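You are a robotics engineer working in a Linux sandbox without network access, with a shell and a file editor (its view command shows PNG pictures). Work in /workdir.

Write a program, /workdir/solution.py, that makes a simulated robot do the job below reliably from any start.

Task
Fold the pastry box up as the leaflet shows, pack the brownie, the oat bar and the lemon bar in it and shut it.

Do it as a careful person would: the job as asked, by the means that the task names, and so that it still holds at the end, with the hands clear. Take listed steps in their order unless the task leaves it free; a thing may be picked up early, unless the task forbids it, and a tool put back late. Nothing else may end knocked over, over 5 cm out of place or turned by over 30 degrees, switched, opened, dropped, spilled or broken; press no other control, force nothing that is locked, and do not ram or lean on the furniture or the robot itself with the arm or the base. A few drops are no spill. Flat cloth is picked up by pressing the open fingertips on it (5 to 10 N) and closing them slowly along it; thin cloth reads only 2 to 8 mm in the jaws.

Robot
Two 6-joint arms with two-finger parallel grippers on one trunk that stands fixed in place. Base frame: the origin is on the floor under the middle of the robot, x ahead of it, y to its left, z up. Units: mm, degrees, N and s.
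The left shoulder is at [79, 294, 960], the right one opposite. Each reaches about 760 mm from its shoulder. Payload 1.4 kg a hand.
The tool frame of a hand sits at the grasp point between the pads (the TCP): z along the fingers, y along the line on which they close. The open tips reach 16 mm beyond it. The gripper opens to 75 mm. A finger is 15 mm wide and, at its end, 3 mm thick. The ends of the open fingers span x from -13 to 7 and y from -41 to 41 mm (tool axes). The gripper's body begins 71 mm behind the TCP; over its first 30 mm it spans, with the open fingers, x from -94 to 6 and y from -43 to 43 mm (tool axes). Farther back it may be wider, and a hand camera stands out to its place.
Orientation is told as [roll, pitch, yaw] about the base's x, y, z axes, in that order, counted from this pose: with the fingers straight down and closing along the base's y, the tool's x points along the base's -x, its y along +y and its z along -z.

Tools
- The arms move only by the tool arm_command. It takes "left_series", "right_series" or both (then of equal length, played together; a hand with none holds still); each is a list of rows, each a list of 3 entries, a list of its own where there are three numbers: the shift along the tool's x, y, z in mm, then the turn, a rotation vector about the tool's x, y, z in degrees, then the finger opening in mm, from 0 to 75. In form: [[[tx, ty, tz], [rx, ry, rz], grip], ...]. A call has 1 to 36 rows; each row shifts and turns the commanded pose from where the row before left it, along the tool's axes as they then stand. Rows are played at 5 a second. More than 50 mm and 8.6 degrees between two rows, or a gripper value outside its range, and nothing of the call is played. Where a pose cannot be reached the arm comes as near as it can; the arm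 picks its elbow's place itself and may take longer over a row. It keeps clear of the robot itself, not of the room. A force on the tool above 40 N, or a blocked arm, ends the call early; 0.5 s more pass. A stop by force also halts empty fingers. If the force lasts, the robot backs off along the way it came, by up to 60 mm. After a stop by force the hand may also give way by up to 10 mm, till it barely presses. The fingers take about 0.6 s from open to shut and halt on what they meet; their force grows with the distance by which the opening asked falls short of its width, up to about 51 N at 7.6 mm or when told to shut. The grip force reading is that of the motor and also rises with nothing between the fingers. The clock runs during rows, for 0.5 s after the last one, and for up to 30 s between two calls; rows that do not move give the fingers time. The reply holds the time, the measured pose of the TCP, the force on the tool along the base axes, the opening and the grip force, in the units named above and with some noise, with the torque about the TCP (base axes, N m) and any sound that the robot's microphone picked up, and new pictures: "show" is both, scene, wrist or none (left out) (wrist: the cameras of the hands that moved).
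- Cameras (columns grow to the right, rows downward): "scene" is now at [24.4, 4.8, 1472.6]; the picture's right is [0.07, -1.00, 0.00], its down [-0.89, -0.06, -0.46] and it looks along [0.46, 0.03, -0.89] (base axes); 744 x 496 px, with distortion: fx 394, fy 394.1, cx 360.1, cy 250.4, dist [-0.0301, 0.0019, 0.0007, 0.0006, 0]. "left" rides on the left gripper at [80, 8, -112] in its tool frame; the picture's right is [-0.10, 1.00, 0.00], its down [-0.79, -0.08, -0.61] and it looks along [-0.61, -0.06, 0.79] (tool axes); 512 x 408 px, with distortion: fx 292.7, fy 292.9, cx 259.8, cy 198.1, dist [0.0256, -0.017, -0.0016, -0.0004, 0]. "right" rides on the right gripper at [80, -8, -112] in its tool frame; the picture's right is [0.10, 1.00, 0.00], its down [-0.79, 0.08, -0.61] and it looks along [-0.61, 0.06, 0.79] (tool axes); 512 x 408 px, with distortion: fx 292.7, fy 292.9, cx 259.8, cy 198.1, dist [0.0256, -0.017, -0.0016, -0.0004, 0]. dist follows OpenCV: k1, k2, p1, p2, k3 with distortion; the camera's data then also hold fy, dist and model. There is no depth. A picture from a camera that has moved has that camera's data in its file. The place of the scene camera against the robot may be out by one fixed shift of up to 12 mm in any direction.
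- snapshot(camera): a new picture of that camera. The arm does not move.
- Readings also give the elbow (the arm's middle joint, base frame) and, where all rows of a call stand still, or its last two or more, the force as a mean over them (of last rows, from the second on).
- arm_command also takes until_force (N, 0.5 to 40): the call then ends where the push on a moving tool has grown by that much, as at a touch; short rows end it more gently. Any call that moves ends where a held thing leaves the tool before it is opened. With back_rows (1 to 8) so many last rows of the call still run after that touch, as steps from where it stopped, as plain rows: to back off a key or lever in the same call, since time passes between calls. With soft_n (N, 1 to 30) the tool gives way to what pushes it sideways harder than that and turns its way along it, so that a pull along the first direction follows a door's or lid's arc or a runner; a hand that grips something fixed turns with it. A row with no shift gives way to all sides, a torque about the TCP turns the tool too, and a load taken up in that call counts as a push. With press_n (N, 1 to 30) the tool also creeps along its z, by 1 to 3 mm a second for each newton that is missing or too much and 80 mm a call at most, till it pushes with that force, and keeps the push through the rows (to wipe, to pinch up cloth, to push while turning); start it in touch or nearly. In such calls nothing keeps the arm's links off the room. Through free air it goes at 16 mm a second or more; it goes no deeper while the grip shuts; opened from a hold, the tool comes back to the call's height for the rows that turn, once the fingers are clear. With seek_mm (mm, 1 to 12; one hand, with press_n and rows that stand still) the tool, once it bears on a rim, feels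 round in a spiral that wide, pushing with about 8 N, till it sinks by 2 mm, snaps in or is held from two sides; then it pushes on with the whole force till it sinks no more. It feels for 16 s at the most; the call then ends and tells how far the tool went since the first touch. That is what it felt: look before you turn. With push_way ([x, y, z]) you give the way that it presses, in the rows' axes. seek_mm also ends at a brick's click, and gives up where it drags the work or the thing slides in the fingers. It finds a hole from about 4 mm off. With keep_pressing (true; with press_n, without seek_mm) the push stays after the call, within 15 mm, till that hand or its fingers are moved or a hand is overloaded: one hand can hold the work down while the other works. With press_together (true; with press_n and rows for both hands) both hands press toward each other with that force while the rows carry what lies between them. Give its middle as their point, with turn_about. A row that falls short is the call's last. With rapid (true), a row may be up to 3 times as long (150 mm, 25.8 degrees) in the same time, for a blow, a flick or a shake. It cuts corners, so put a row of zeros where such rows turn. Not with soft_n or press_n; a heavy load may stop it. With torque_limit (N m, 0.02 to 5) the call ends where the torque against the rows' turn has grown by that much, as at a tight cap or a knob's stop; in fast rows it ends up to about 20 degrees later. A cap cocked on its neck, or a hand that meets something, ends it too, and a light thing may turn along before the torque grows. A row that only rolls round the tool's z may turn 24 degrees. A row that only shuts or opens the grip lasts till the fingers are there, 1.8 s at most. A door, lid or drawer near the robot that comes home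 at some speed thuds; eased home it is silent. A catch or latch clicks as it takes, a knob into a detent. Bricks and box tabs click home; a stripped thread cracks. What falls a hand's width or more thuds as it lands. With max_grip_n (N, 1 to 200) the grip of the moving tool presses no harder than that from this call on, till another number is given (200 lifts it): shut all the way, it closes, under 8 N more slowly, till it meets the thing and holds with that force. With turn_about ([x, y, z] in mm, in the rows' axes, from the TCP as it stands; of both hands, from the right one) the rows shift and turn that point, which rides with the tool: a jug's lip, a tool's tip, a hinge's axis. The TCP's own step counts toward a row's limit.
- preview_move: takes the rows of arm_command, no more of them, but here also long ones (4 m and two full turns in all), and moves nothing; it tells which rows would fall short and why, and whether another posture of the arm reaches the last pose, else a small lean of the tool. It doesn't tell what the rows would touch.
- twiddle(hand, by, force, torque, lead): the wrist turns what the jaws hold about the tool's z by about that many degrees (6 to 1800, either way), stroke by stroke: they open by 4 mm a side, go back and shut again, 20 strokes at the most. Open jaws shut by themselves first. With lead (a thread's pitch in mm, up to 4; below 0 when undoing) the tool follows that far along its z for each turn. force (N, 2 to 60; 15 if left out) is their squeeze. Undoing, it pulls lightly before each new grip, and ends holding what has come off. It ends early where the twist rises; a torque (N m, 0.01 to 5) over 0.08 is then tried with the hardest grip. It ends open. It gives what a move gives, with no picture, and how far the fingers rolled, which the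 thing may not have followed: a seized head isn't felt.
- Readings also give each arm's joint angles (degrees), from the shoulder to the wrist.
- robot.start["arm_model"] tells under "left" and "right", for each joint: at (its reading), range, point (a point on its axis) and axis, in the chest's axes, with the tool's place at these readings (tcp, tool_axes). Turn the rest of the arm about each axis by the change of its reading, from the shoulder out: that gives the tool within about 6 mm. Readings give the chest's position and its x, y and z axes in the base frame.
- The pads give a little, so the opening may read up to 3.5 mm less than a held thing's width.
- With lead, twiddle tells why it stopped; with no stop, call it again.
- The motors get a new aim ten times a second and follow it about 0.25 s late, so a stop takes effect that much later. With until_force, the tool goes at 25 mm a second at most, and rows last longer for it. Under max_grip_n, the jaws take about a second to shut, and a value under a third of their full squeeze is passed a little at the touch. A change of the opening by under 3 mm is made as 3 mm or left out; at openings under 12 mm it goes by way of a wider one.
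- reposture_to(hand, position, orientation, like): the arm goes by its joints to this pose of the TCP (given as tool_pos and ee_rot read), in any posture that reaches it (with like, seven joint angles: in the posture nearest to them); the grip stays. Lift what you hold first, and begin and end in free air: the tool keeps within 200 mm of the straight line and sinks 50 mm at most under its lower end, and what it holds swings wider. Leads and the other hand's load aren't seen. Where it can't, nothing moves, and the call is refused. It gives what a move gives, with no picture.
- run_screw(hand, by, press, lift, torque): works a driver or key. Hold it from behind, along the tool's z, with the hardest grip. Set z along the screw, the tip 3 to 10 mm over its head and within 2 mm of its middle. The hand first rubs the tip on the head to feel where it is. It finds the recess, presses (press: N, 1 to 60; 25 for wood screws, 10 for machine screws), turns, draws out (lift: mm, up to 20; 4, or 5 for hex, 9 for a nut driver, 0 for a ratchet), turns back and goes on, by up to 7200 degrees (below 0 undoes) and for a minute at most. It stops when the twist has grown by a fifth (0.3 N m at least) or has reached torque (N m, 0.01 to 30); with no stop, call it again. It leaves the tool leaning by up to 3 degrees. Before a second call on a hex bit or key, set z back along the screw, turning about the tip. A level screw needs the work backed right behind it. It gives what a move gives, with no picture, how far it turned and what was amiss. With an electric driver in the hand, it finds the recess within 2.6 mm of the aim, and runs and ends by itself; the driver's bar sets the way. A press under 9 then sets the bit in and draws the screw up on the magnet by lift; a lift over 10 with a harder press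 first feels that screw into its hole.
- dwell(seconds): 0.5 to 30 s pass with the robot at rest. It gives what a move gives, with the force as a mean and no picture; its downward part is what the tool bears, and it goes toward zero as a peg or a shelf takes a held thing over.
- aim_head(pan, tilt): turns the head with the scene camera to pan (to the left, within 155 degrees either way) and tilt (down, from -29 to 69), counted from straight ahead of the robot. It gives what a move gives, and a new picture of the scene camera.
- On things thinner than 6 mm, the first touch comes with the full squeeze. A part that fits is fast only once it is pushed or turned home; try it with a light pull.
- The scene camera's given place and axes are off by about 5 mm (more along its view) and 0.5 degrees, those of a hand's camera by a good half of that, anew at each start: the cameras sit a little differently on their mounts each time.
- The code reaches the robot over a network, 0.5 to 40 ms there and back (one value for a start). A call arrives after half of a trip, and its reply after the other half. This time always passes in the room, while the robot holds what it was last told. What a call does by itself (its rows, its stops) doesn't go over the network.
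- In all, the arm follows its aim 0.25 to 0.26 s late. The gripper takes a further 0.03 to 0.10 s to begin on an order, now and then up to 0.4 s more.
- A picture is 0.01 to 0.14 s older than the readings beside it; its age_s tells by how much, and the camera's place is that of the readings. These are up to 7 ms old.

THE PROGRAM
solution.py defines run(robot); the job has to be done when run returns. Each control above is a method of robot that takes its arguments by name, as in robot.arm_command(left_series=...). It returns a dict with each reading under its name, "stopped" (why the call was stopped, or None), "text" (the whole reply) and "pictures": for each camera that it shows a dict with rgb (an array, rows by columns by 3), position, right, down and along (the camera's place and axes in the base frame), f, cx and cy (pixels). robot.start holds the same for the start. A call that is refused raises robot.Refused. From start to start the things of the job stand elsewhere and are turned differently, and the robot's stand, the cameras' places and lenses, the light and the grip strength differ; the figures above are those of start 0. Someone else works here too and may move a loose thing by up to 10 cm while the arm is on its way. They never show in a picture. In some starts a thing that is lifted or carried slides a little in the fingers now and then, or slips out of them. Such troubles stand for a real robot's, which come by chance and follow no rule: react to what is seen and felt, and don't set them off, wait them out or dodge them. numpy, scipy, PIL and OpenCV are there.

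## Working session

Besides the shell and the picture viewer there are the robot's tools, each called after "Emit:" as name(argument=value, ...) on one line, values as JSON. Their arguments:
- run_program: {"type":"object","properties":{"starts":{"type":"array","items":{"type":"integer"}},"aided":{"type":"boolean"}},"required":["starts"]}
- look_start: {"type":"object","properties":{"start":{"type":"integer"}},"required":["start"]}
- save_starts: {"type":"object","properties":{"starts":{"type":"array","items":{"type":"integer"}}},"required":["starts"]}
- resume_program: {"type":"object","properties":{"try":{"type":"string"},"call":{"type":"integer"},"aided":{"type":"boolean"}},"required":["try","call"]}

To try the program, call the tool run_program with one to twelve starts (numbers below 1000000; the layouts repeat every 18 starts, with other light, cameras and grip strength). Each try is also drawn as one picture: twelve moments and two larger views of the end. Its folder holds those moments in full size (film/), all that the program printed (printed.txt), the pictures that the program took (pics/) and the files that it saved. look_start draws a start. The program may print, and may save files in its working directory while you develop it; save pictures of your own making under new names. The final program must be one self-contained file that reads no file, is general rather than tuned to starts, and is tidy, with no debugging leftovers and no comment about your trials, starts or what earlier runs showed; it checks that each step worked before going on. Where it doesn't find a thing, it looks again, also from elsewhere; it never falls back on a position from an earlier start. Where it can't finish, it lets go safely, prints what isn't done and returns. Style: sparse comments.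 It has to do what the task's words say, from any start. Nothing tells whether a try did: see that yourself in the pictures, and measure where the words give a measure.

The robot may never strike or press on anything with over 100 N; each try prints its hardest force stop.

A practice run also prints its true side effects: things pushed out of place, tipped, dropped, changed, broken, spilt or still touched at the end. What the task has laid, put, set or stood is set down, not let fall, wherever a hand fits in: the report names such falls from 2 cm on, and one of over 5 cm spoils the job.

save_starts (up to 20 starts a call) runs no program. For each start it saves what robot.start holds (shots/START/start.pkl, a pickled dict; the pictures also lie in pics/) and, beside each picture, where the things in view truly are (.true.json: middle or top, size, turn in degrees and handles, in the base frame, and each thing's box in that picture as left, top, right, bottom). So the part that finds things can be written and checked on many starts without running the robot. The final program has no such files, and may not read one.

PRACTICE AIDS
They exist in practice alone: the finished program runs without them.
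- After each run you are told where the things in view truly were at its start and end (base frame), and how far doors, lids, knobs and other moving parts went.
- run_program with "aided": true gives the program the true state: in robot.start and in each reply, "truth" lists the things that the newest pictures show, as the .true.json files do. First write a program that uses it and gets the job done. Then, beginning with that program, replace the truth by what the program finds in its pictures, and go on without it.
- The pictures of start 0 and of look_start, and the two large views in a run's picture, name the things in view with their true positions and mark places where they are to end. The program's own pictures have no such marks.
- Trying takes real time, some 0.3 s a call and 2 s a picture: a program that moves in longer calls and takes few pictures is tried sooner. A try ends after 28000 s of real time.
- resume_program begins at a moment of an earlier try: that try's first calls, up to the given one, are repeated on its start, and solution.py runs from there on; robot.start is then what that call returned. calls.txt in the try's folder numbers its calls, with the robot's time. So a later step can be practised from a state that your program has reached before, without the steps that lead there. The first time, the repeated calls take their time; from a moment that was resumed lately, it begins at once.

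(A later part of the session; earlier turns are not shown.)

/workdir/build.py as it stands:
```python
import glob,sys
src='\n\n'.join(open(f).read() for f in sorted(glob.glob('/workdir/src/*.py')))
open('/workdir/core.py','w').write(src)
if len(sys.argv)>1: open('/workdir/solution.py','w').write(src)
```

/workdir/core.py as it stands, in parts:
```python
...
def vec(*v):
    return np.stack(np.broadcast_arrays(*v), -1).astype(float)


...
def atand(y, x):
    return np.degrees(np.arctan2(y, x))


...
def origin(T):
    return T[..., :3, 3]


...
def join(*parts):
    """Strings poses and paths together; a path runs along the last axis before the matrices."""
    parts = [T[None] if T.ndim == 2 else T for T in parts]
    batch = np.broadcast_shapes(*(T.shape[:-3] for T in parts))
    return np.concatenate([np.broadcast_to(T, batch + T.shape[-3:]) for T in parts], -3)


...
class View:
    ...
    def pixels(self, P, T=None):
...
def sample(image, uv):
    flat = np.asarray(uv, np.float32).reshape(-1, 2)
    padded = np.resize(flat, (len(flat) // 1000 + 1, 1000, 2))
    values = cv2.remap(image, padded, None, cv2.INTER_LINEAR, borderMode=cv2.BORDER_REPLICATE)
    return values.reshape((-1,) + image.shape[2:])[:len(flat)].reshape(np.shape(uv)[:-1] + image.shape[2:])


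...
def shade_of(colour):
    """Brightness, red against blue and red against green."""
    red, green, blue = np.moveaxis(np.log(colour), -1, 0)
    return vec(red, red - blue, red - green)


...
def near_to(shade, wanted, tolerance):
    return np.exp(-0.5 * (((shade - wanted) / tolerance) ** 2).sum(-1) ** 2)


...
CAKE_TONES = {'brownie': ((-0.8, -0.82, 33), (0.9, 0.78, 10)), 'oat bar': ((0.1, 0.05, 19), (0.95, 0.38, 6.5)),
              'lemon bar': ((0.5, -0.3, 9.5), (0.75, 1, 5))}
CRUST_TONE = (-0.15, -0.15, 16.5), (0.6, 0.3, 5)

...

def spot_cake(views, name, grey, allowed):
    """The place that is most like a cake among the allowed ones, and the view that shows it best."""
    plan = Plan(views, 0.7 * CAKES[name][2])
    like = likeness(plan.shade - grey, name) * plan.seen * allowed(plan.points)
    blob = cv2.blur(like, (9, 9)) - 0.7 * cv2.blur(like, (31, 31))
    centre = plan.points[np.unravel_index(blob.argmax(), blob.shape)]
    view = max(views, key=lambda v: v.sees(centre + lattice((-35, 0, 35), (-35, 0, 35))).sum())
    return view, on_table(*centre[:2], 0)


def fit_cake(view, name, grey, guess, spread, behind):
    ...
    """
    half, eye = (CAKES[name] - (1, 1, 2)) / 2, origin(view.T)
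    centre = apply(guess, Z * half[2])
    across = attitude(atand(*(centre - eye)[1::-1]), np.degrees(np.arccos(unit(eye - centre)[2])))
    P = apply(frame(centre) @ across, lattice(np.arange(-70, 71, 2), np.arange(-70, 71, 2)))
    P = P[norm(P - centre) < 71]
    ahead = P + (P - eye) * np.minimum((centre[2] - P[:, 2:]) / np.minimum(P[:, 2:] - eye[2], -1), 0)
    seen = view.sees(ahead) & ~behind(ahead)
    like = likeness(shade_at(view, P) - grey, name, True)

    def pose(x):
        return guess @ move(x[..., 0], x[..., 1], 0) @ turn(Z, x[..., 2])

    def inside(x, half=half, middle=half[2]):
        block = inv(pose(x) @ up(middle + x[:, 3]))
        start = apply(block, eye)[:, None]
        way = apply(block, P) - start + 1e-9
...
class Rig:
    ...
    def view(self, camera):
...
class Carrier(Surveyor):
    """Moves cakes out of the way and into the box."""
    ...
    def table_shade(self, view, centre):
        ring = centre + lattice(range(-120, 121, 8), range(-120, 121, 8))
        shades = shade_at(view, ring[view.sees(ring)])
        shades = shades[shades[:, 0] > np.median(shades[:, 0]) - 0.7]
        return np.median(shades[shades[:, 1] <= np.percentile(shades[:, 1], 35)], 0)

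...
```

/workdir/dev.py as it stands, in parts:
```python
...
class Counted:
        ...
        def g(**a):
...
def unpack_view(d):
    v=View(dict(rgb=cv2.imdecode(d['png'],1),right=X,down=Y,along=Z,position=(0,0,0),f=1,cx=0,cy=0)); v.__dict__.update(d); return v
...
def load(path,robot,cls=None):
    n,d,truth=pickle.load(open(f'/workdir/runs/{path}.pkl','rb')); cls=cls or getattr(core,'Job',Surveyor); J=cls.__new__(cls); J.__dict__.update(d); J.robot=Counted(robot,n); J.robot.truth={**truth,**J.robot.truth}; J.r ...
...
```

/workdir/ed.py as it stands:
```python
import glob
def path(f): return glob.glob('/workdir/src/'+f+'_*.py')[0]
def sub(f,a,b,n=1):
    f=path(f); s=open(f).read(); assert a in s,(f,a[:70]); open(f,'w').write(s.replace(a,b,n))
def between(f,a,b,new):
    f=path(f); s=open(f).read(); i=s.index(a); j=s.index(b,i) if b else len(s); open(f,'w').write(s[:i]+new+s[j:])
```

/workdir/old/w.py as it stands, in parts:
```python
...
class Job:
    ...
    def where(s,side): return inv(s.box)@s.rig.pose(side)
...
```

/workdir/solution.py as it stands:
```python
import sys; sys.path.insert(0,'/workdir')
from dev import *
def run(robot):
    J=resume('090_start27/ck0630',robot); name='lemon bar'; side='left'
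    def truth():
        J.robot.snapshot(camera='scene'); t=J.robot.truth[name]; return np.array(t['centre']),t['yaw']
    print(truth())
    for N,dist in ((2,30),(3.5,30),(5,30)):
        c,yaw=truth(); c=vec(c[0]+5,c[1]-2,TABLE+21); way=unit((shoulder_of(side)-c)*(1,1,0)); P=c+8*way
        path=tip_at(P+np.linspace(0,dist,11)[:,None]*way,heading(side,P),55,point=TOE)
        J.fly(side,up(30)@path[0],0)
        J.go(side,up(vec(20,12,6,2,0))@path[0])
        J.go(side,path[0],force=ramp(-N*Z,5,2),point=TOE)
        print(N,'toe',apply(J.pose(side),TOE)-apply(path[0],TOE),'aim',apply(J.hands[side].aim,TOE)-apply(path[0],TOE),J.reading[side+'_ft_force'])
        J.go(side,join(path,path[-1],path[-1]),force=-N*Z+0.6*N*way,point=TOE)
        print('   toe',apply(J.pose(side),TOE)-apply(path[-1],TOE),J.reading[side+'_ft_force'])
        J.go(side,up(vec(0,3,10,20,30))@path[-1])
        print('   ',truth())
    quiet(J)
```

```bash
cd /workdir && cat src/k_lid.py; cat cv.py; cat fake.py; cat dry.sh; cat pq.sh
```

```text
# ---------------------------------------------------------------- the lid

PUSHERS = combinations((0, 40, -40), (1, -1), (0, 12, -12, 24, -24, 36, -36, 48, -48))


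def pusher(option, shape, lean, r, off=0):
    """Shut fingers against the lid's outside, r from its hinge, coming from behind."""
    along, flip, skew = option
    return jaws(origin(unfold(shape)['lid'] @ move(along, r, -CARD / 2 - off)), -lean, 0, flip, skew)


class Raise(Step):
    """Tips the tray so that a finger gets under the lid, and stands the back wall and the lid up."""
    name, guesses = 'back wall', ({'back': 0, 'lid': 0}, {'back': 0, 'lid': 24})
    # Tilt, then the back wall and the lid as the finger would have them, and its lean.
    KEYS = np.array([(45, -22, -14, 66), (45, -8, -4, 66), (20, 22, 6, 66), (0, 52, 13, 63), (0, 90, 24, 55), (0, 28, 5, 60)])

    def __init__(self, angles):
        self.after, self.r = {**angles, 'back': 37, 'lid': max(angles.get('lid', 0), 8)}, 152 if angles.get('flap', 0) > 25 else 200
        self.tipped = {**angles, 'tilt': 45, 'back': angles.get('back', 0) - 9, 'lid': angles.get('lid', 0) - 5}
        tilt, back, lid, lean = self.KEYS[[0, 0, 2, 3, 4, 5]].T
        poses = back_off(pusher(PUSHERS.T[..., None], {'tilt': tilt, 'back': back, 'lid': lid}, lean, self.r), (30, 0, 0, 0, 0, 12))
        shape = {**angles, 'tilt': tilt, 'back': np.r_[[self.tipped['back']] * 2, back[2:5], 37],
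                 'lid': np.r_[[self.tipped['lid']] * 2, lid[2:5], 8]}
        self.helper = WallGrip(shape)
        self.sketch(PUSHERS, abs(PUSHERS[:, 0]) / 20 + abs(PUSHERS[:, 2]) / 6, poses, [0] * 6, shape, LID_PANELS)

    def do(self, job, side, *option):
        other = OTHER[side]
        grip = inv(job.box) @ job.hands[other].aim

        def pose(tilt, back, lid, lean):
            return job.box @ pusher(option, {'tilt': tilt, 'back': back, 'lid': lid}, lean, self.r)

        job.stand_aside(side, card=apply(job.box, self.swept))
        job.go(other, job.box @ tipped(np.linspace(0, 45, 18)) @ grip)
        job.angles = self.tipped
        job.approach(side, pose(*self.KEYS[0]), 0, check=False)
        keys = through(self.KEYS[:5], (5, 12, 10, 14))
        job.play({side: pose(*keys), other: job.box @ tipped(keys[0]) @ grip})
        job.angles = self.after
        job.wait(8)
        job.go(side, pose(*through(self.KEYS[[4, 3, 5]], 8)))
        job.withdraw(side, 12)
        return {'back': 6, 'lid': 4}

    def review(self, job):
        if job.angles['back'] < 20:
            if job.angles['lid'] > 14:
                job.angles.update(dict.fromkeys(EARS[2:], 79))
            raise Failed('the back wall did not come up')


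class Wing(Step):
    """Takes a wing of the raised lid by its faces, from the lid's end, and turns it in."""

    def __init__(self, angles, name):
        self.name, self.before, self.start = name, dict(angles), angles.get(name, 0)
        self.after = {**angles, name: 88}
        self.helper = WallGrip({**angles, 'tilt': vec(0, 24)})
        options = combinations((0, 12, 24), (0, 12, -12, 24), (160, 156))
        tilt, skew, top = options.T[..., None]
        turned = self.start + (top - self.start) * (0, 0, 0.5, 1)
        self.sketch(options, tilt / 6 + abs(skew) / 4 + (160 - top), back_off(self.pose(tilt, skew, turned), (55, 0, 0, 0)), (60, 60, 3, 3),
                    {**angles, name: turned, 'tilt': tilt, 'flap': angles.get('flap', 0) - vec(0, 0, 0, 35)}, [name, 'lid', 'flap'])

    def pose(self, tilt, skew, angle):
        s = outward(self.name)
        return unfold({**self.before, 'tilt': tilt, self.name: angle})[self.name] @ by_faces(144 * s, 32, 90 + 90 * s, s, skew)

    def do(self, job, side, tilt, skew, top):
        other = OTHER[side]
        angles = np.linspace(self.start, top, int((top - self.start) / 5) + 2)
        path = job.box @ self.pose(tilt, skew, angles)
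        tipping = job.box @ tipped(np.linspace(0, tilt, 10)) @ inv(job.box) @ job.hands[other].aim
        job.go(other, tipping)
        job.angles['tilt'] = tilt
        job.approach(side, path[0], 60, 55, check=False)
        bend(job, side, path, self.name)
        job.angles[self.name] = max(kept(top) - 5, self.start)
        job.go(side, path[angles > kept(top) - 6][::-1])
        job.set_grip(side, 30)
        job.withdraw(side, 55)
        job.go(other, tipping[::-1])
        del job.angles['tilt']
        return {self.name: 6, 'back': 4}


class Flap(Step):
    """Takes the flap by its faces and bends it over, letting the lid down as far as the arm needs."""
    name, TOP = 'flap', 152

    def __init__(self, angles):
        self.before, self.start = dict(angles), angles.get('flap', 0)
        self.helper, self.after = WallGrip(self.before), {**angles, 'flap': 88, 'back': 4, 'lid': 3}
        options = combinations((0, 30, -30), (1, -1), (0, 12, -12, 24, -24), (0, 0.3, 0.6))
        along, flip, skew, share = options.T[..., None]
        turned = vec(self.start, self.start, max(self.start, 60), self.TOP, 88)
        shape = self.folds(turned, share)
        self.sketch(options, abs(along) / 20 + abs(skew) / 4 + 4 * share, back_off(self.pose(along, flip, skew, shape), (60, 0, 0, 0, 50)),
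                    (60, 60, 3, 3, 30), shape, ['flap'])

    def folds(self, angle, share):
        left = 1 - (1 - share) * np.minimum((angle - self.start) / 60, 1)
        return {**self.before, 'flap': angle, 'back': left * self.before['back'], 'lid': left * self.before['lid']}

    def pose(self, along, flip, skew, shape):
        return unfold(shape)['flap'] @ by_faces(along, 15, -90, flip, skew)

    def do(self, job, side, along, flip, skew, share):
        angles = np.linspace(self.start, self.TOP, 40)
        path = job.box @ self.pose(along, flip, skew, self.folds(angles, share))
        job.approach(side, path[0], 60, 60)
        bend(job, side, path, 'flap', -Z * np.maximum(angles[:, None] - 70, 0) / 30)
        job.go(side, path[angles > 85][::-1])
        job.angles = {**self.after, 'back': 5 + share * self.before['back']}
        job.set_grip(side, 30)
        job.withdraw(side, 50)
        return {'back': 8, 'flap': 6}


class Tucker:
    """A helper that holds the front wall down with a fingertip, and then pushes the flap in behind it."""
    opening, touch = 0, ('flap', 'front', 'top', 'inner')
    options = combinations((0, 30, -30), (1, -1), (0, 15, -15, 30, -30))
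    cost = abs(options[:, 0]) / 15 + abs(options[:, 2]) / 6

    def __init__(self, shape):
        self.shape, self.option = shape, None

    @staticmethod
    def on_wall(option):
        along, flip, skew = option
        return FRONT @ jaws(vec(along, 92.5, 57), -32, 0, flip, skew)

    @staticmethod
    def on_flap(option, lid, flap):
        along, flip, skew = option
        P = origin(unfold({'back': 90, 'lid': lid, 'flap': flap})['flap'] @ move(-along, 28, -CARD))
        return FRONT @ jaws(apply(FRONT, P), -45, 0, flip, skew)

    def poses(self, side, boxes):
        option = self.options.T[..., None]
        return boxes[:, None, None] @ join(back_off(self.on_wall(option), (25, 0, 0)), back_off(self.on_flap(option, vec(65, 78, 78), vec(89, 105, 105)), (0, 0, 50)))

    def take(self, job, side, option):
        self.option = self.options[option]
        T = job.box @ self.on_wall(self.option)
        job.approach(side, T, 0, 25)
        job.go(side, T, force=ramp(-6 * Z, 4, 1))


class Close(Step):
    """Pushes the lid over from behind while the helper tucks the flap in, and presses it down."""
    name, bearing = 'lid', vec(0, -30, 0)
    guesses = [{'back': back, 'lid': lid} for back, lid in ((88, 90), (86, 68), (82, 32), (42, 45), (40, 20))]

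    def __init__(self, angles):
        back, lid = angles['back'], angles['lid']
        self.after = {**angles, 'back': 90, 'lid': 90, 'flap': 90}
        # The back wall, the lid, and the finger's lean, distance from the hinge and distance off the lid.
        self.keys = np.array([(back, lid, 66, 150, 18), (max(back, 60), max(lid, 15), 66, 150, 0), (90, max(lid, 30), 55, 140, 0),
                              (90, 55, 48, 130, 0), (90, 65, 45, 130, 0), (90, 78, 45, 130, 0), (90, 90, 35, 130, 0)])
        keys = self.keys[[0, 0, 2, 4, 5, 6]].T
        shape = {**angles, 'back': keys[0], 'lid': keys[1]}
        self.helper = Tucker(shape)
        self.sketch(PUSHERS, abs(PUSHERS[:, 0]) / 15 + abs(PUSHERS[:, 2]) / 6, back_off(self.pose(PUSHERS.T[..., None], *keys), (38, 0, 0, 0, 0, 0)),
                    [0] * 6, shape, LID_PANELS)

    def pose(self, option, back, lid, lean, r, off=0):
        return pusher(option, {'back': back, 'lid': lid}, lean, r, off)

    def do(self, job, side, *option):
        other, tucker = OTHER[side], self.helper

        def pose(*keys):
            return job.box @ self.pose(option, *keys)

        def tucking(lid, flap):
            return job.box @ tucker.on_flap(tucker.option, lid, flap)

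        job.approach(side, pose(*self.keys[0]), 0, 38, check=False)
        job.go(side, pose(*through(self.keys[:4], 10)))
        job.hold_on({'back': 90, 'lid': 55}, {'lid': 3, 'flap': 3})
        wall, flap = tucker.on_wall(tucker.option), job.angles['flap']
        job.go(other, join(job.box @ move(0, vec(0, 0, -15), vec(0, 3, 8)) @ wall, tucking(55, flap - 29), tucking(55, flap - 29)))
        lid, flap = through([(55, flap - 29), (64, flap - 19), (65, flap), (70, 105), (78, 105)], (6, 5, 7, 8))
        job.play({side: pose(90, lid, np.interp(lid, (55, 64), (48, 45)), 130), other: tucking(lid, flap)})
        job.go(other, back_off(tucking(78, 105), (4, 8)))
        job.withdraw(other, 45)
        for keys in np.array_split(through(self.keys[5:], 14), 3, axis=1):
            job.go(side, pose(*keys))
            lag = (origin(job.pose(side)) - origin(job.hands[side].aim))[2]
            job.note('closing', keys[1, -1], lag)
            if lag > 6:
                break
        else:
            job.go(side, pose(*self.keys[-1]), force=ramp(-10 * Z, 4))
            job.wait(3)
            job.angles = self.after
        job.go(side, up(np.arange(0, 60, 4)) @ job.hands[side].true(read_pose(job.reading, side)))
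        job.withdraw(side, 20)
        return {'lid': 6, 'back': 4}

    def review(self, job):
        if not shut(job.angles):
            if job.angles['lid'] < 40:
                job.angles.update(dict.fromkeys(WINGS, 69))
            raise Failed('the lid did not stay shut')


def remaining(angles, shift=0):
    """The leaflet's steps that are still to be done; shift changes the order among like ones."""
    steps = []

    def due(name, least):
        return angles.get(name, 0) < least

    def add(kind, *name):
        nonlocal angles
        if kind in (Wing, Flap, Close) and angles.get('back', 0) < 22:
            add(Raise)
        if kind is not Seat and angles.get('grips', 0) >= (1 if kind is Close else 3):
            add(Seat)
        steps.append(kind(angles, *name))
        angles = steps[-1].after

    def rolled(names):
        return names[shift % len(names):] + names[:shift % len(names)]

    if not locked(angles):
        for name in rolled(SIDES):
            if due(name, 29):
                add(Pinch, name)
            if due(name, 72):
                add(Fold, name)
        if due('inner', 31) and due('front', 20):
            add(Pinch, 'inner')
        for name in rolled(EARS):
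            if due(name, 80):
                add(Ear, name)
        if due('front', 20):
            add(Lift)
        add(Lock)
    for name in rolled(EARS[2:]):
        if due(name, 80):
            add(Ear, name)
    for name in rolled(WINGS):
        if due(name, 70):
            add(Wing, name)
    if due('flap', 70):
        add(Flap)
    if not shut(angles):
        add(Close)
    return steps
from dev import *
import glob,json
ims=[]
EDG=[(a,b) for a in range(8) for b in range(a) if bin(a^b).count('1')==1]
def draw(v,T,n,r,k,like=False,g=None):
    im=v.rgb[...,::-1].copy()
    if like: im=(likeness(shade_of(v.colour)-g,n,True)[...,None]*np.ones(3)*255).astype(np.uint8)
    u=v.pixels(origin(T)+10*Z).astype(int); im=np.pad(im,((300,300),(300,300),(0,0)))[u[1]+300-r:u[1]+300+r,u[0]+300-r:u[0]+300+r]
    im=cv2.resize(im,(k,k),interpolation=cv2.INTER_CUBIC)
    c=((v.pixels(apply(T,combinations((-.5,.5),(-.5,.5),(0,1))*CAKES[n]))-u+r+.5)*k/2/r).astype(int)
    for a,b in EDG: cv2.line(im,tuple(c[a]),tuple(c[b]),(0,255,0),1)
    return im
if __name__=='__main__':
  for f in sorted(glob.glob(sys.argv[1]+'/close_*.pkl')+glob.glob(sys.argv[1]+'/still_*.pkl'),key=lambda f:(os.path.dirname(f),f[-8:])):
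    d=pickle.load(open(f,'rb')); v=unpack_view(d['view']); n=d['name']; g=Carrier.table_shade(None,v,origin(d['near']))
    t=time.time(); T,a,b=fit_cake(v,n,g,d['near'],(8,8,25),lambda P:np.zeros(len(P),bool))
    print(f[5:],n,fmt(d['near']),'->',fmt(T),'%.2f %.2f'%(a,b),'old',fmt(d.get('found')),d.get('truth') and (d['truth']['centre'][:2],d['truth']['yaw']),'%.1fs'%(time.time()-t))
    ims+=[np.vstack([draw(v,T,n,90,190),draw(v,T,n,90,190,True,g)])]
  ims+=[0*ims[0]]*(-len(ims)%8)
  cv2.imwrite('v/a.png',np.vstack([np.hstack(ims[i:i+8]) for i in range(0,len(ims),8)]))
# kinematic stand-in for the robot: checks planning and reach on all layouts
import sys,pickle,time,core
from core import *
import dev
from dev import fmt
class Fake:
    class Refused(Exception): pass
    def __init__(s):
        s.start=pickle.load(open('/workdir/shots/0/start.pkl','rb')); s.r=dict(s.start); s.T={k:read_pose(s.start,k) for k in SIDE}; s.n=0; s.rows=0; s.held={}; s.put('left',tip_at(vec(250,380,950),15)); s.put('right',tip_at(vec(200,-170,950),43)); s.start=dict(s.r)
    def put(s,k,T):
        s.T[k]=T; s.r[k+'_tool_pos']=origin(T); s.r[k+'_ee_rot']=Rotation.from_matrix((T@DOWN)[:3,:3]).as_euler('xyz',degrees=True); s.r['stopped']=None
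    def arm_command(s,**a):
        s.n+=1
        for k in SIDE:
            for t,r,g in a.get(k+'_series',[]):
                s.put(k,s.T[k]@nudge(np.r_[t,r])); s.r[k+'_opening']=max(g,s.held.get(k,2.5)); s.r[k+'_gripper_force']=10; s.r[k+'_ft_force']=[0,0,14]; s.rows+=1
                sl=slack(joints_for(k,s.T[k]))
                if sl<0: print('   !! limit',k,round(sl,1),joints_for(k,s.T[k]))
        s.r['heard']='click, click'; return dict(s.r)
    def dwell(s,seconds): s.n+=1; return dict(s.r)
def make(layout,cls,verbose=True):
    L=pickle.load(open('/workdir/layouts.pkl','rb'))[layout]
    class F(cls):
        def observe(s,loose=None,views=(),guesses=()): s.clear_view(apply(s.box,surface(s.angles,60)))
        def make_sure(s,side): pass
        calibrated_at=None
        def look(s,c): return None
        def follow(s): pass
        def narrow(s,side,o): s.set_grip(side,o)
        def hold_on(s,*a): pass
        def come_to(s,side,name,T,o): s.stand_aside(OTHER[side],avoid=s.hands[side].spheres(T,o)); s.fly(side,T,o); s.robot.held={side:CAKES[name][1]} if o else {}; return np.eye(4)
        def set_down(s,*a): cls.set_down(s,*a); s.robot.held={}
        def approach(s,side,T,opening,*a,**k): s.robot.held[side]=9 if a==(45,) and opening==30 else 2.5; cls.approach(s,side,T,opening,*a,**k)
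        def note(s,*w):
            if verbose and w[0] not in ('pinched','squeezed','clamped','turned','pressed','lifted','wall','gripped','lowered','closing','seated','rubbed'): print(' ',*map(fmt,w),flush=True)
    J=F(Fake()); J.box,J.table,J.leaflet,J.cakes=L['box'],L['table'],L['leaflet'],dict(L['cakes']); J.blocks=furniture(J.table)+[leaflet_block(J.leaflet)]; J.eye=frame((24,5,1472))
    for h in J.hands.values(): h.lens=np.eye(4)
    return J
_seat=Seat.do
def seat(s,job,*a):
    try: _seat(s,job,*a)
    except Failed as e:
        if 'missed the top' not in str(e): raise
    job.angles=s.after; return {}
Seat.do=seat
def state(lay,i,verbose=True):
    J=make(lay,Job,verbose); J.box,J.angles,J.cakes,J.packed,T,g=pickle.load(open('/workdir/dry/%d_%d.pkl'%(lay,i),'rb'))
    for k in SIDE: J.robot.put(k,T[k]); J.hands[k].command=T[k]; J.hands[k].grip=g[k]; J.robot.r[k+'_opening']=g[k]
    J.reading=dict(J.robot.r); return J
#!/bin/bash
export OMP_NUM_THREADS=1 OPENBLAS_NUM_THREADS=1
printf "%s\n" ${@:-$(seq 0 17)} | xargs -P2 -I{} sh -c 'python3 t2.py {} > dry/{}.txt 2>&1'
for i in ${@:-$(seq 0 17)}; do echo $i $(grep -c slide dry/$i.txt)s $(grep -c drag dry/$i.txt)d $(grep -c carry dry/$i.txt)c $(grep -c 'turn ' dry/$i.txt)t $(grep -c limit dry/$i.txt)L $(grep -c FAILED dry/$i.txt)F $(tail -2 dry/$i.txt | cut -c1-70); done
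#!/bin/bash
# pq.sh run [from] [to]: only steps, angles and troubles
./pr.sh "$@" | grep -v "rubbed\|sure by\|calibrated\|squeezed\|follow 0\|follow 1\|clamped 1\|turned 1\|pressed\|wall 9\|lowered\|heard\|HELD" | sed -E 's/ err \[.*//; s/; the commanded.*//; s/\(the readings.*//; s/ 0 y/ y/g' | grep -v "obs [0-9/]*$" | cut -c1-125
```

```bash
cd /workdir && python3 cv.py 'runs/090*' | cut -c1-200; cat t2.py; cat pr.sh
```

```text
090_start16/close_0190.pkl brownie (648.3 143.0 0 y11.7) -> (657.0 145.0 0 y-0.7) 0.49 1.00 old (657.6 144.8 0 y-0.5) ([652.0, 145.0], 91.0) 0.5s
090_start16/close_0192.pkl brownie (657.6 144.8 0 y-0.5) -> (665.3 146.7 0 y1.7) 0.39 1.00 old (665.4 146.2 0 y0.5) ([652.0, 145.0], 91.0) 0.5s
090_start16/close_0197.pkl brownie (647.7 144.2 0 y9.2) -> (666.3 144.3 0 y4.1) 0.47 1.00 old (671.7 149.5 0 y13.5) ([652.0, 145.0], 91.0) 0.5s
090_start16/close_0199.pkl brownie (671.7 149.5 0 y13.5) -> (673.2 149.0 0 y7.0) 0.41 1.00 old (675.7 147.6 0 y3.8) ([652.0, 145.0], 91.0) 0.5s
090_start18/close_0166.pkl lemon bar (619.9 97.6 0 y61.0) -> (612.7 97.0 0 y62.1) 0.68 1.00 old (612.6 96.9 0 y62.1) ([603.0, 98.0], 63.0) 0.5s
090_start18/close_0438.pkl oat bar (505.3 -116.6 0 y-99.6) -> (507.9 -115.6 0 y-101.4) 0.78 1.00 old (508.1 -117.1 0 y-103.3) ([499.0, -116.0], -102.0) 0.5s
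090_start21/close_0176.pkl oat bar (642.7 104.6 0 y-71.4) -> (644.2 94.8 0 y-66.3) 0.81 1.00 old (644.3 94.0 0 y-67.0) ([650.0, 108.0], 114.0) 0.5s
090_start21/close_0211.pkl brownie (574.6 -3.3 0 y1.0) -> (581.1 -3.5 0 y2.1) 0.74 1.00 old (580.6 -3.3 0 y3.3) ([585.0, 1.0], 2.0) 0.5s
090_start23/close_0172.pkl oat bar (445.5 -76.4 0 y9.0) -> (450.6 -74.9 0 y9.3) 0.84 1.00 old (450.7 -75.0 0 y9.2) ([440.0, -74.0], -170.0) 0.5s
090_start23/close_0181.pkl lemon bar (638.5 72.4 0 y-98.5) -> (636.8 77.5 0 y-97.2) 0.61 1.00 old (637.0 77.9 0 y-97.1) ([626.0, 72.0], 83.0) 0.5s
090_start23/close_0183.pkl lemon bar (637.0 77.9 0 y-97.1) -> (636.9 78.3 0 y-96.1) 0.63 1.00 old (637.2 79.1 0 y-96.1) ([626.0, 72.0], 83.0) 0.5s
090_start25/close_0696.pkl oat bar (299.6 -413.0 0 y-70.0) -> (303.6 -422.3 0 y-71.1) 0.90 1.00 old (303.6 -422.2 0 y-71.2) ([296.0, -421.0], 109.0) 0.5s
090_start25/close_0708.pkl brownie (522.6 -424.0 0 y-32.9) -> (523.2 -425.0 0 y-28.3) 0.90 1.00 old (523.0 -425.0 0 y-28.2) ([516.0, -426.0], 151.0) 0.5s
090_start25/close_0718.pkl lemon bar (665.5 -422.9 0 y-77.8) -> (660.0 -423.1 0 y-76.8) 0.82 1.00 old (659.9 -423.0 0 y-76.9) ([653.0, -423.0], 103.0) 0.5s
090_start25/close_0728.pkl lemon bar (574.0 -371.0 0 y60.0) -> (571.5 -363.1 0 y74.1) 0.81 1.00 old (571.4 -363.6 0 y74.2) ([564.0, -366.0], -106.0) 0.5s
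090_start25/close_0731.pkl lemon bar (571.4 -363.6 0 y74.2) -> (571.4 -365.4 0 y74.5) 0.81 1.00 old (571.5 -365.5 0 y74.7) ([564.0, -366.0], -106.0) 0.5s
090_start27/close_0127.pkl brownie (554.1 -133.0 0 y-42.0) -> (556.6 -137.1 0 y-48.3) 0.82 1.00 old (556.4 -136.8 0 y-48.3) ([555.0, -131.0], -48.0) 0.5s
090_start27/close_0138.pkl oat bar (579.2 -1.2 0 y-72.6) -> (574.6 5.8 0 y-74.8) 0.88 1.00 old (575.3 4.1 0 y-74.3) ([572.0, 9.0], -74.0) 0.5s
090_start27/close_0605.pkl oat bar (592.0 121.2 0 y-42.6) -> (589.3 118.1 0 y-43.0) 0.82 1.00 old (589.9 119.0 0 y-41.2) ([585.0, 124.0], -42.0) 0.5s
090_start27/close_0617.pkl brownie (557.3 -270.9 0 y-42.6) -> (558.3 -272.3 0 y-41.3) 0.80 1.00 old (557.9 -272.2 0 y-41.7) ([557.0, -265.0], -42.0) 0.5s
090_start27/close_0632.pkl lemon bar (686.9 81.7 0 y59.3) -> (685.8 78.5 0 y56.8) 0.54 1.00 old (686.0 78.1 0 y56.1) ([681.0, 84.0], 59.0) 0.5s
090_start27/close_0636.pkl lemon bar (701.4 75.0 0 y-78.9) -> (712.7 74.1 0 y-88.7) 0.38 1.00 old (714.9 71.9 0 y-90.0) ([709.0, 74.0], 90.0) 0.5s
090_start27/close_0642.pkl lemon bar (714.1 70.6 0 y-91.7) -> (716.1 68.3 0 y-95.0) 0.42 1.00 old (719.3 67.3 0 y-96.0) ([709.0, 74.0], 90.0) 0.6s
090_start27/close_0648.pkl lemon bar (713.9 71.9 0 y-91.7) -> (716.3 68.1 0 y-95.8) 0.43 1.00 old (716.2 68.2 0 y-96.0) ([709.0, 74.0], 90.0) 0.5s
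from fake import *
import traceback
for lay in map(int,sys.argv[1:]):
    J=make(lay,Job); t=time.time(); print('layout',lay,fmt(J.box)); n=0
    for i in range(60):
        try:
            pickle.dump((J.box,J.angles,J.cakes,J.packed,J.robot.T,{k:h.grip for k,h in J.hands.items()}),open('dry/%d_%d.pkl'%(lay,i),'wb'))
            if not J.advance(): print('DONE'); break
            J.setbacks=0
        except Failed as e:
            print('FAILED',i,e,[f.name for f in traceback.extract_tb(e.__traceback__)][2:]); n+=1; J.setbacks+=1; J.busy={}; J.load=None
            if n>3: break
    print('time',round(time.time()-t),'calls',J.robot.n,'rows',J.robot.rows)
#!/bin/bash
# pr.sh run [from] [to]: compact log
awk -v a=${2:-0} -v b=${3:-99999} '{ if (match($0,/\[[0-9]+\]/)) n=substr($0,RSTART+1,RLENGTH-2)+0; if (n>=a && n<=b) print }' runs/$1*/full.txt | grep -v "cake \|clamped 2\.\|turned 2\.\|left the tool\|wall 8\.[6-8]" | sed -E 's/observe \([^)]*\)/obs/; s/ +/ /g' | cut -c1-170
```

View /workdir/v/a.png

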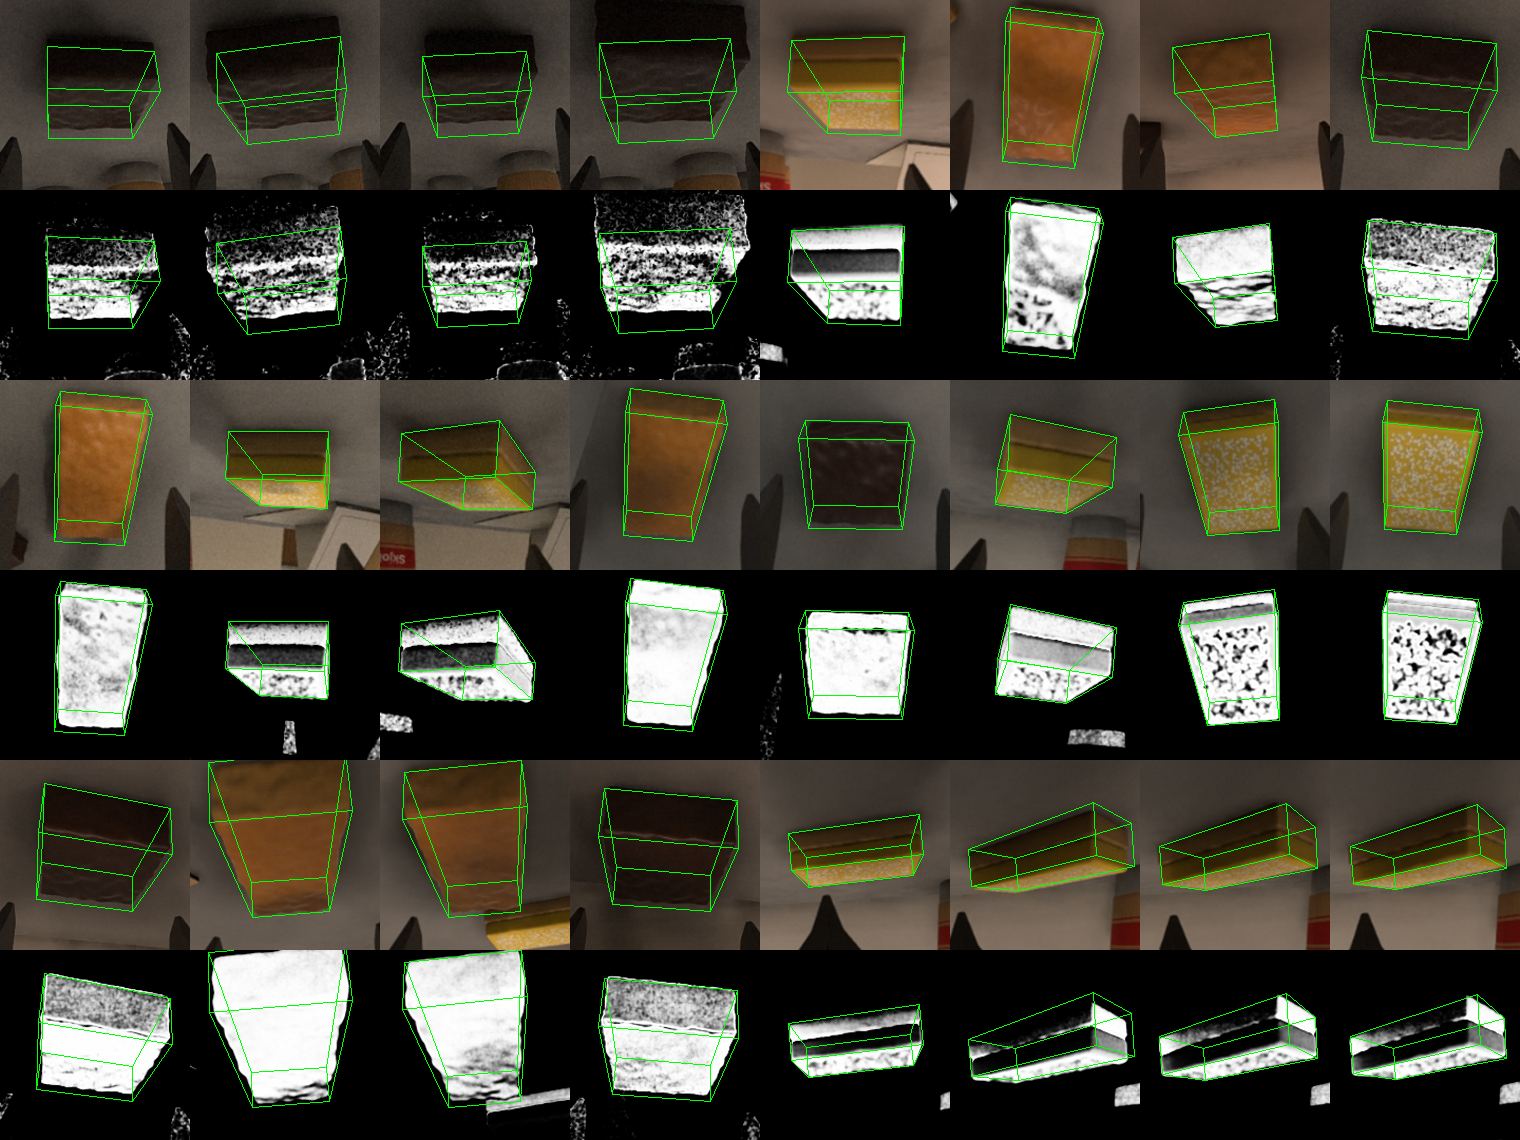

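```bash
cd /workdir && cat > t9.py <<'E'
from dev import *
import glob
for f,box in (('090_start16/close_0190',None),('090_start16/close_0199',None),('090_start21/close_0211',None),('090_start27/close_0617',None),('090_start27/close_0642',None),('090_start27/close_0632',None),('090_start23/close_0181',None),('090_start18/close_0166',None)):
    d=pickle.load(open('runs/'+f+'.pkl','rb')); v=unpack_view(d['view']); n=d['name']; g=Carrier.table_shade(None,v,origin(d['near']))
    c=origin(d['found'])+10*Z; u=v.pixels(c).astype(int)
    print(f,n,'cam h',origin(v.T)[2]-740,'table',np.exp(g[0]).round(),g[1:].round(2))
    col=cv2.blur(v.colour,(15,3))
    out=[]
    for dv in range(-100,50,10):
        if 0<=u[1]+dv<408:
            s=shade_of(col[u[1]+dv,u[0]])-g
            out.append('%.1f/%.1f/%.0f'%(s[0],np.log(np.hypot(s[1],s[2])),atand(s[2],s[1])))
    print('  ',' '.join(out))
E
python3 t9.py
```

```text
090_start16/close_0190 brownie cam h 107.95225359902679 table 91.0 [0.2 0.1]
   -0.4/-4.0/3 -0.5/-3.1/29 -0.7/-3.0/13 -0.9/-3.0/20 -1.4/-2.1/27 -2.4/-0.7/32 -2.0/-0.3/31 -1.9/-0.5/37 -1.4/-0.4/25 -0.7/-1.6/31 -0.7/-1.2/31 -0.7/-1.4/33 -0.7/-1.2/35 -0.4/-1.7/35 -0.0/-4.1/37
090_start16/close_0199 brownie cam h 85.28647708756364 table 83.0 [0.2 0.1]
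   -1.4/-1.9/26 -2.2/-0.9/39 -2.1/-0.6/30 -2.0/-0.3/34 -2.0/-0.5/32 -1.8/-0.4/32 -1.2/-0.4/27 -0.7/-1.7/31 -0.7/-1.6/29 -0.6/-1.7/33 -0.7/-1.7/30 -0.8/-1.3/31 -0.8/-0.9/33 -0.1/-4.8/62 -0.0/-4.2/30
090_start21/close_0211 brownie cam h 103.30110157191791 table 88.0 [0.2 0.1]
   -0.3/-4.3/-155 -0.4/-5.1/9 -0.5/-4.8/69 -0.6/-3.7/45 -1.1/-2.6/36 -1.3/-0.2/32 -1.3/-0.2/32 -1.2/-0.2/32 -1.1/-0.2/32 -0.7/-1.0/35 -0.7/-1.2/35 -0.7/-1.2/34 -0.6/-1.4/37 -0.6/-1.4/33 -0.5/-1.4/36
090_start27/close_0617 brownie cam h 105.17952599439491 table 92.0 [0.3 0.2]
   -0.2/-5.1/157 -0.2/-4.7/148 -0.2/-4.4/-172 -0.4/-5.7/88 -1.1/-1.7/35 -1.2/-0.2/31 -1.3/-0.3/31 -1.2/-0.2/31 -0.9/-0.5/32 -0.8/-0.4/32 -0.9/-0.4/31 -1.0/-0.5/31 -1.1/-0.6/30 -1.2/-0.5/29 -1.2/-0.5/31
090_start27/close_0642 lemon bar cam h 52.33182413695374 table 97.0 [0.2 0.1]
   -0.5/-5.8/-85 -0.5/-5.1/35 -0.5/-3.8/10 -0.5/-3.3/22 -0.5/-2.8/14 -0.6/-2.6/20 -1.1/-1.3/23 -1.0/0.1/16 -0.8/0.1/16 -0.8/0.6/8 -0.6/0.6/7 0.2/-0.2/11 0.4/-0.7/12 -0.1/-3.1/16 0.1/-2.8/17
090_start27/close_0632 lemon bar cam h 68.78237005523738 table 102.0 [0.2 0.1]
   -0.5/-3.8/20 -0.5/-3.9/10 -0.5/-3.9/17 -0.5/-3.7/17 -0.5/-3.6/19 -0.5/-3.3/12 -0.6/-2.9/17 -1.2/-0.7/20 -0.7/-0.1/16 -0.8/0.5/9 -0.5/0.6/7 0.3/-0.3/11 0.5/-0.7/12 0.0/-4.9/13 -0.0/-4.4/34
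090_start23/close_0181 lemon bar cam h 55.3259509931562 table 107.0 [0.2 0.1]
   -0.0/-4.0/5 -0.1/-3.6/18 -0.1/-3.4/19 -0.1/-3.4/17 -0.2/-3.3/20 -0.4/-2.5/18 -1.0/-0.2/16 -0.6/-0.1/16 -0.7/0.1/14 -0.3/0.4/7 -0.2/0.5/7 0.4/-0.9/13 0.7/-0.7/12 0.4/-1.3/14 0.2/-2.4/16
090_start18/close_0166 lemon bar cam h 64.58084630017049 table 121.0 [0.3 0.2]
   -0.3/-4.4/18 -0.3/-4.8/26 -0.4/-3.3/24 -0.7/-2.7/22 -1.2/-1.1/23 -0.7/-0.1/16 -0.4/-0.1/16 -0.4/0.4/8 -0.3/0.4/8 0.1/0.3/8 0.4/-1.1/11 0.4/-0.7/11 0.4/-0.7/11 0.5/-1.0/11 0.1/-5.8/136
```

```bash
cd /workdir && cat > e1.py <<'E'
from ed import *
between('e',"CRUST_TONE =","def spot_cake",'''FLANK_TONES = {'brownie': [((-1.8, -0.45, 32), (0.85, 0.7, 14))], 'oat bar': [((-0.6, 0.05, 19), (0.6, 0.35, 6.5))],
               'lemon bar': [((-0.4, -0.07, 16.5), (0.85, 0.36, 5)), ((-0.4, 0.4, 8.5), (0.8, 0.45, 4))]}


def likeness(shade, *tones):
    """How like one of the tones the shades are, which count from the table's."""
    light, a, b = np.moveaxis(shade, -1, 0)
    hue = atand(b, a)  # overexposed yellow reads low
    seen = vec(light, np.log(np.hypot(a, b) + 1e-3), np.where(hue > -25, np.maximum(hue, 8.5), hue))
    return np.max([near_to(seen, *tone) for tone in tones], 0)


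def shade_at(view, P):
    return shade_of(sample(cv2.blur(view.colour, (2 * round(view.slop + 0.1) - 1,) * 2), view.pixels(P)))


''')
sub('e',"likeness(plan.shade - grey, name)","likeness(plan.shade - grey, CAKE_TONES[name])")
sub('e',"likeness(shade_at(view, P) - grey, name, True)","likeness(shade_at(view, P) - grey, CAKE_TONES[name], *FLANK_TONES[name])")
E
python3 e1.py && python3 build.py && sed -i 's/likeness(shade_of(v.colour)-g,n,True)/likeness(shade_of(cv2.blur(v.colour,(5,5)))-g,CAKE_TONES[n],*FLANK_TONES[n])/' cv.py && python3 cv.py 'runs/090*' | cut -c5-200 | sed 's/(.* ->//'; grep -ln "likeness" *.py
```

```text
start16/close_0190.pkl brownie  (651.9 143.7 0 y1.0) 0.77 1.00 old (657.6 144.8 0 y-0.5) ([652.0, 145.0], 91.0) 0.5s
start16/close_0192.pkl brownie  (653.8 144.6 0 y-0.2) 0.74 1.00 old (665.4 146.2 0 y0.5) ([652.0, 145.0], 91.0) 0.5s
start16/close_0197.pkl brownie  (655.6 144.7 0 y2.0) 0.77 1.00 old (671.7 149.5 0 y13.5) ([652.0, 145.0], 91.0) 0.5s
start16/close_0199.pkl brownie  (654.3 146.1 0 y1.8) 0.77 1.00 old (675.7 147.6 0 y3.8) ([652.0, 145.0], 91.0) 0.5s
start18/close_0166.pkl lemon bar  (611.3 94.8 0 y60.8) 0.92 1.00 old (612.6 96.9 0 y62.1) ([603.0, 98.0], 63.0) 0.5s
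start18/close_0438.pkl oat bar  (508.3 -116.5 0 y-103.3) 0.77 1.00 old (508.1 -117.1 0 y-103.3) ([499.0, -116.0], -102.0) 0.5s
start21/close_0176.pkl oat bar  (643.6 95.2 0 y-67.1) 0.83 1.00 old (644.3 94.0 0 y-67.0) ([650.0, 108.0], 114.0) 0.6s
start21/close_0211.pkl brownie  (580.4 -3.8 0 y1.9) 0.86 1.00 old (580.6 -3.3 0 y3.3) ([585.0, 1.0], 2.0) 0.6s
start23/close_0172.pkl oat bar  (450.9 -75.0 0 y9.2) 0.86 1.00 old (450.7 -75.0 0 y9.2) ([440.0, -74.0], -170.0) 0.6s
start23/close_0181.pkl lemon bar  (636.3 75.0 0 y-97.4) 0.90 1.00 old (637.0 77.9 0 y-97.1) ([626.0, 72.0], 83.0) 0.6s
start23/close_0183.pkl lemon bar  (635.9 76.0 0 y-97.0) 0.87 1.00 old (637.2 79.1 0 y-96.1) ([626.0, 72.0], 83.0) 0.6s
start25/close_0696.pkl oat bar  (303.6 -422.4 0 y-71.2) 0.91 1.00 old (303.6 -422.2 0 y-71.2) ([296.0, -421.0], 109.0) 0.6s
start25/close_0708.pkl brownie  (523.1 -425.0 0 y-28.3) 0.90 1.00 old (523.0 -425.0 0 y-28.2) ([516.0, -426.0], 151.0) 0.6s
start25/close_0718.pkl lemon bar  (660.0 -423.2 0 y-76.9) 0.86 1.00 old (659.9 -423.0 0 y-76.9) ([653.0, -423.0], 103.0) 0.5s
start25/close_0728.pkl lemon bar  (571.3 -363.6 0 y74.1) 0.89 1.00 old (571.4 -363.6 0 y74.2) ([564.0, -366.0], -106.0) 0.5s
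start25/close_0731.pkl lemon bar  (571.6 -365.5 0 y74.8) 0.84 1.00 old (571.5 -365.5 0 y74.7) ([564.0, -366.0], -106.0) 0.5s
start27/close_0127.pkl brownie  (556.2 -136.7 0 y-48.3) 0.87 1.00 old (556.4 -136.8 0 y-48.3) ([555.0, -131.0], -48.0) 0.5s
start27/close_0138.pkl oat bar  (575.0 5.3 0 y-74.4) 0.89 1.00 old (575.3 4.1 0 y-74.3) ([572.0, 9.0], -74.0) 0.5s
start27/close_0605.pkl oat bar  (589.2 118.2 0 y-42.9) 0.83 1.00 old (589.9 119.0 0 y-41.2) ([585.0, 124.0], -42.0) 0.5s
start27/close_0617.pkl brownie  (557.6 -271.9 0 y-41.0) 0.90 1.00 old (557.9 -272.2 0 y-41.7) ([557.0, -265.0], -42.0) 0.5s
start27/close_0632.pkl lemon bar  (684.3 80.3 0 y60.4) 0.90 1.00 old (686.0 78.1 0 y56.1) ([681.0, 84.0], 59.0) 0.5s
start27/close_0636.pkl lemon bar  (713.9 71.9 0 y-89.0) 0.82 1.00 old (714.9 71.9 0 y-90.0) ([709.0, 74.0], 90.0) 0.5s
start27/close_0642.pkl lemon bar  (714.2 68.2 0 y-91.7) 0.83 1.00 old (719.3 67.3 0 y-96.0) ([709.0, 74.0], 90.0) 0.5s
start27/close_0648.pkl lemon bar  (712.7 69.2 0 y-92.7) 0.85 1.00 old (716.2 68.2 0 y-96.0) ([709.0, 74.0], 90.0) 0.5s
core.py
cv.py
e1.py
```

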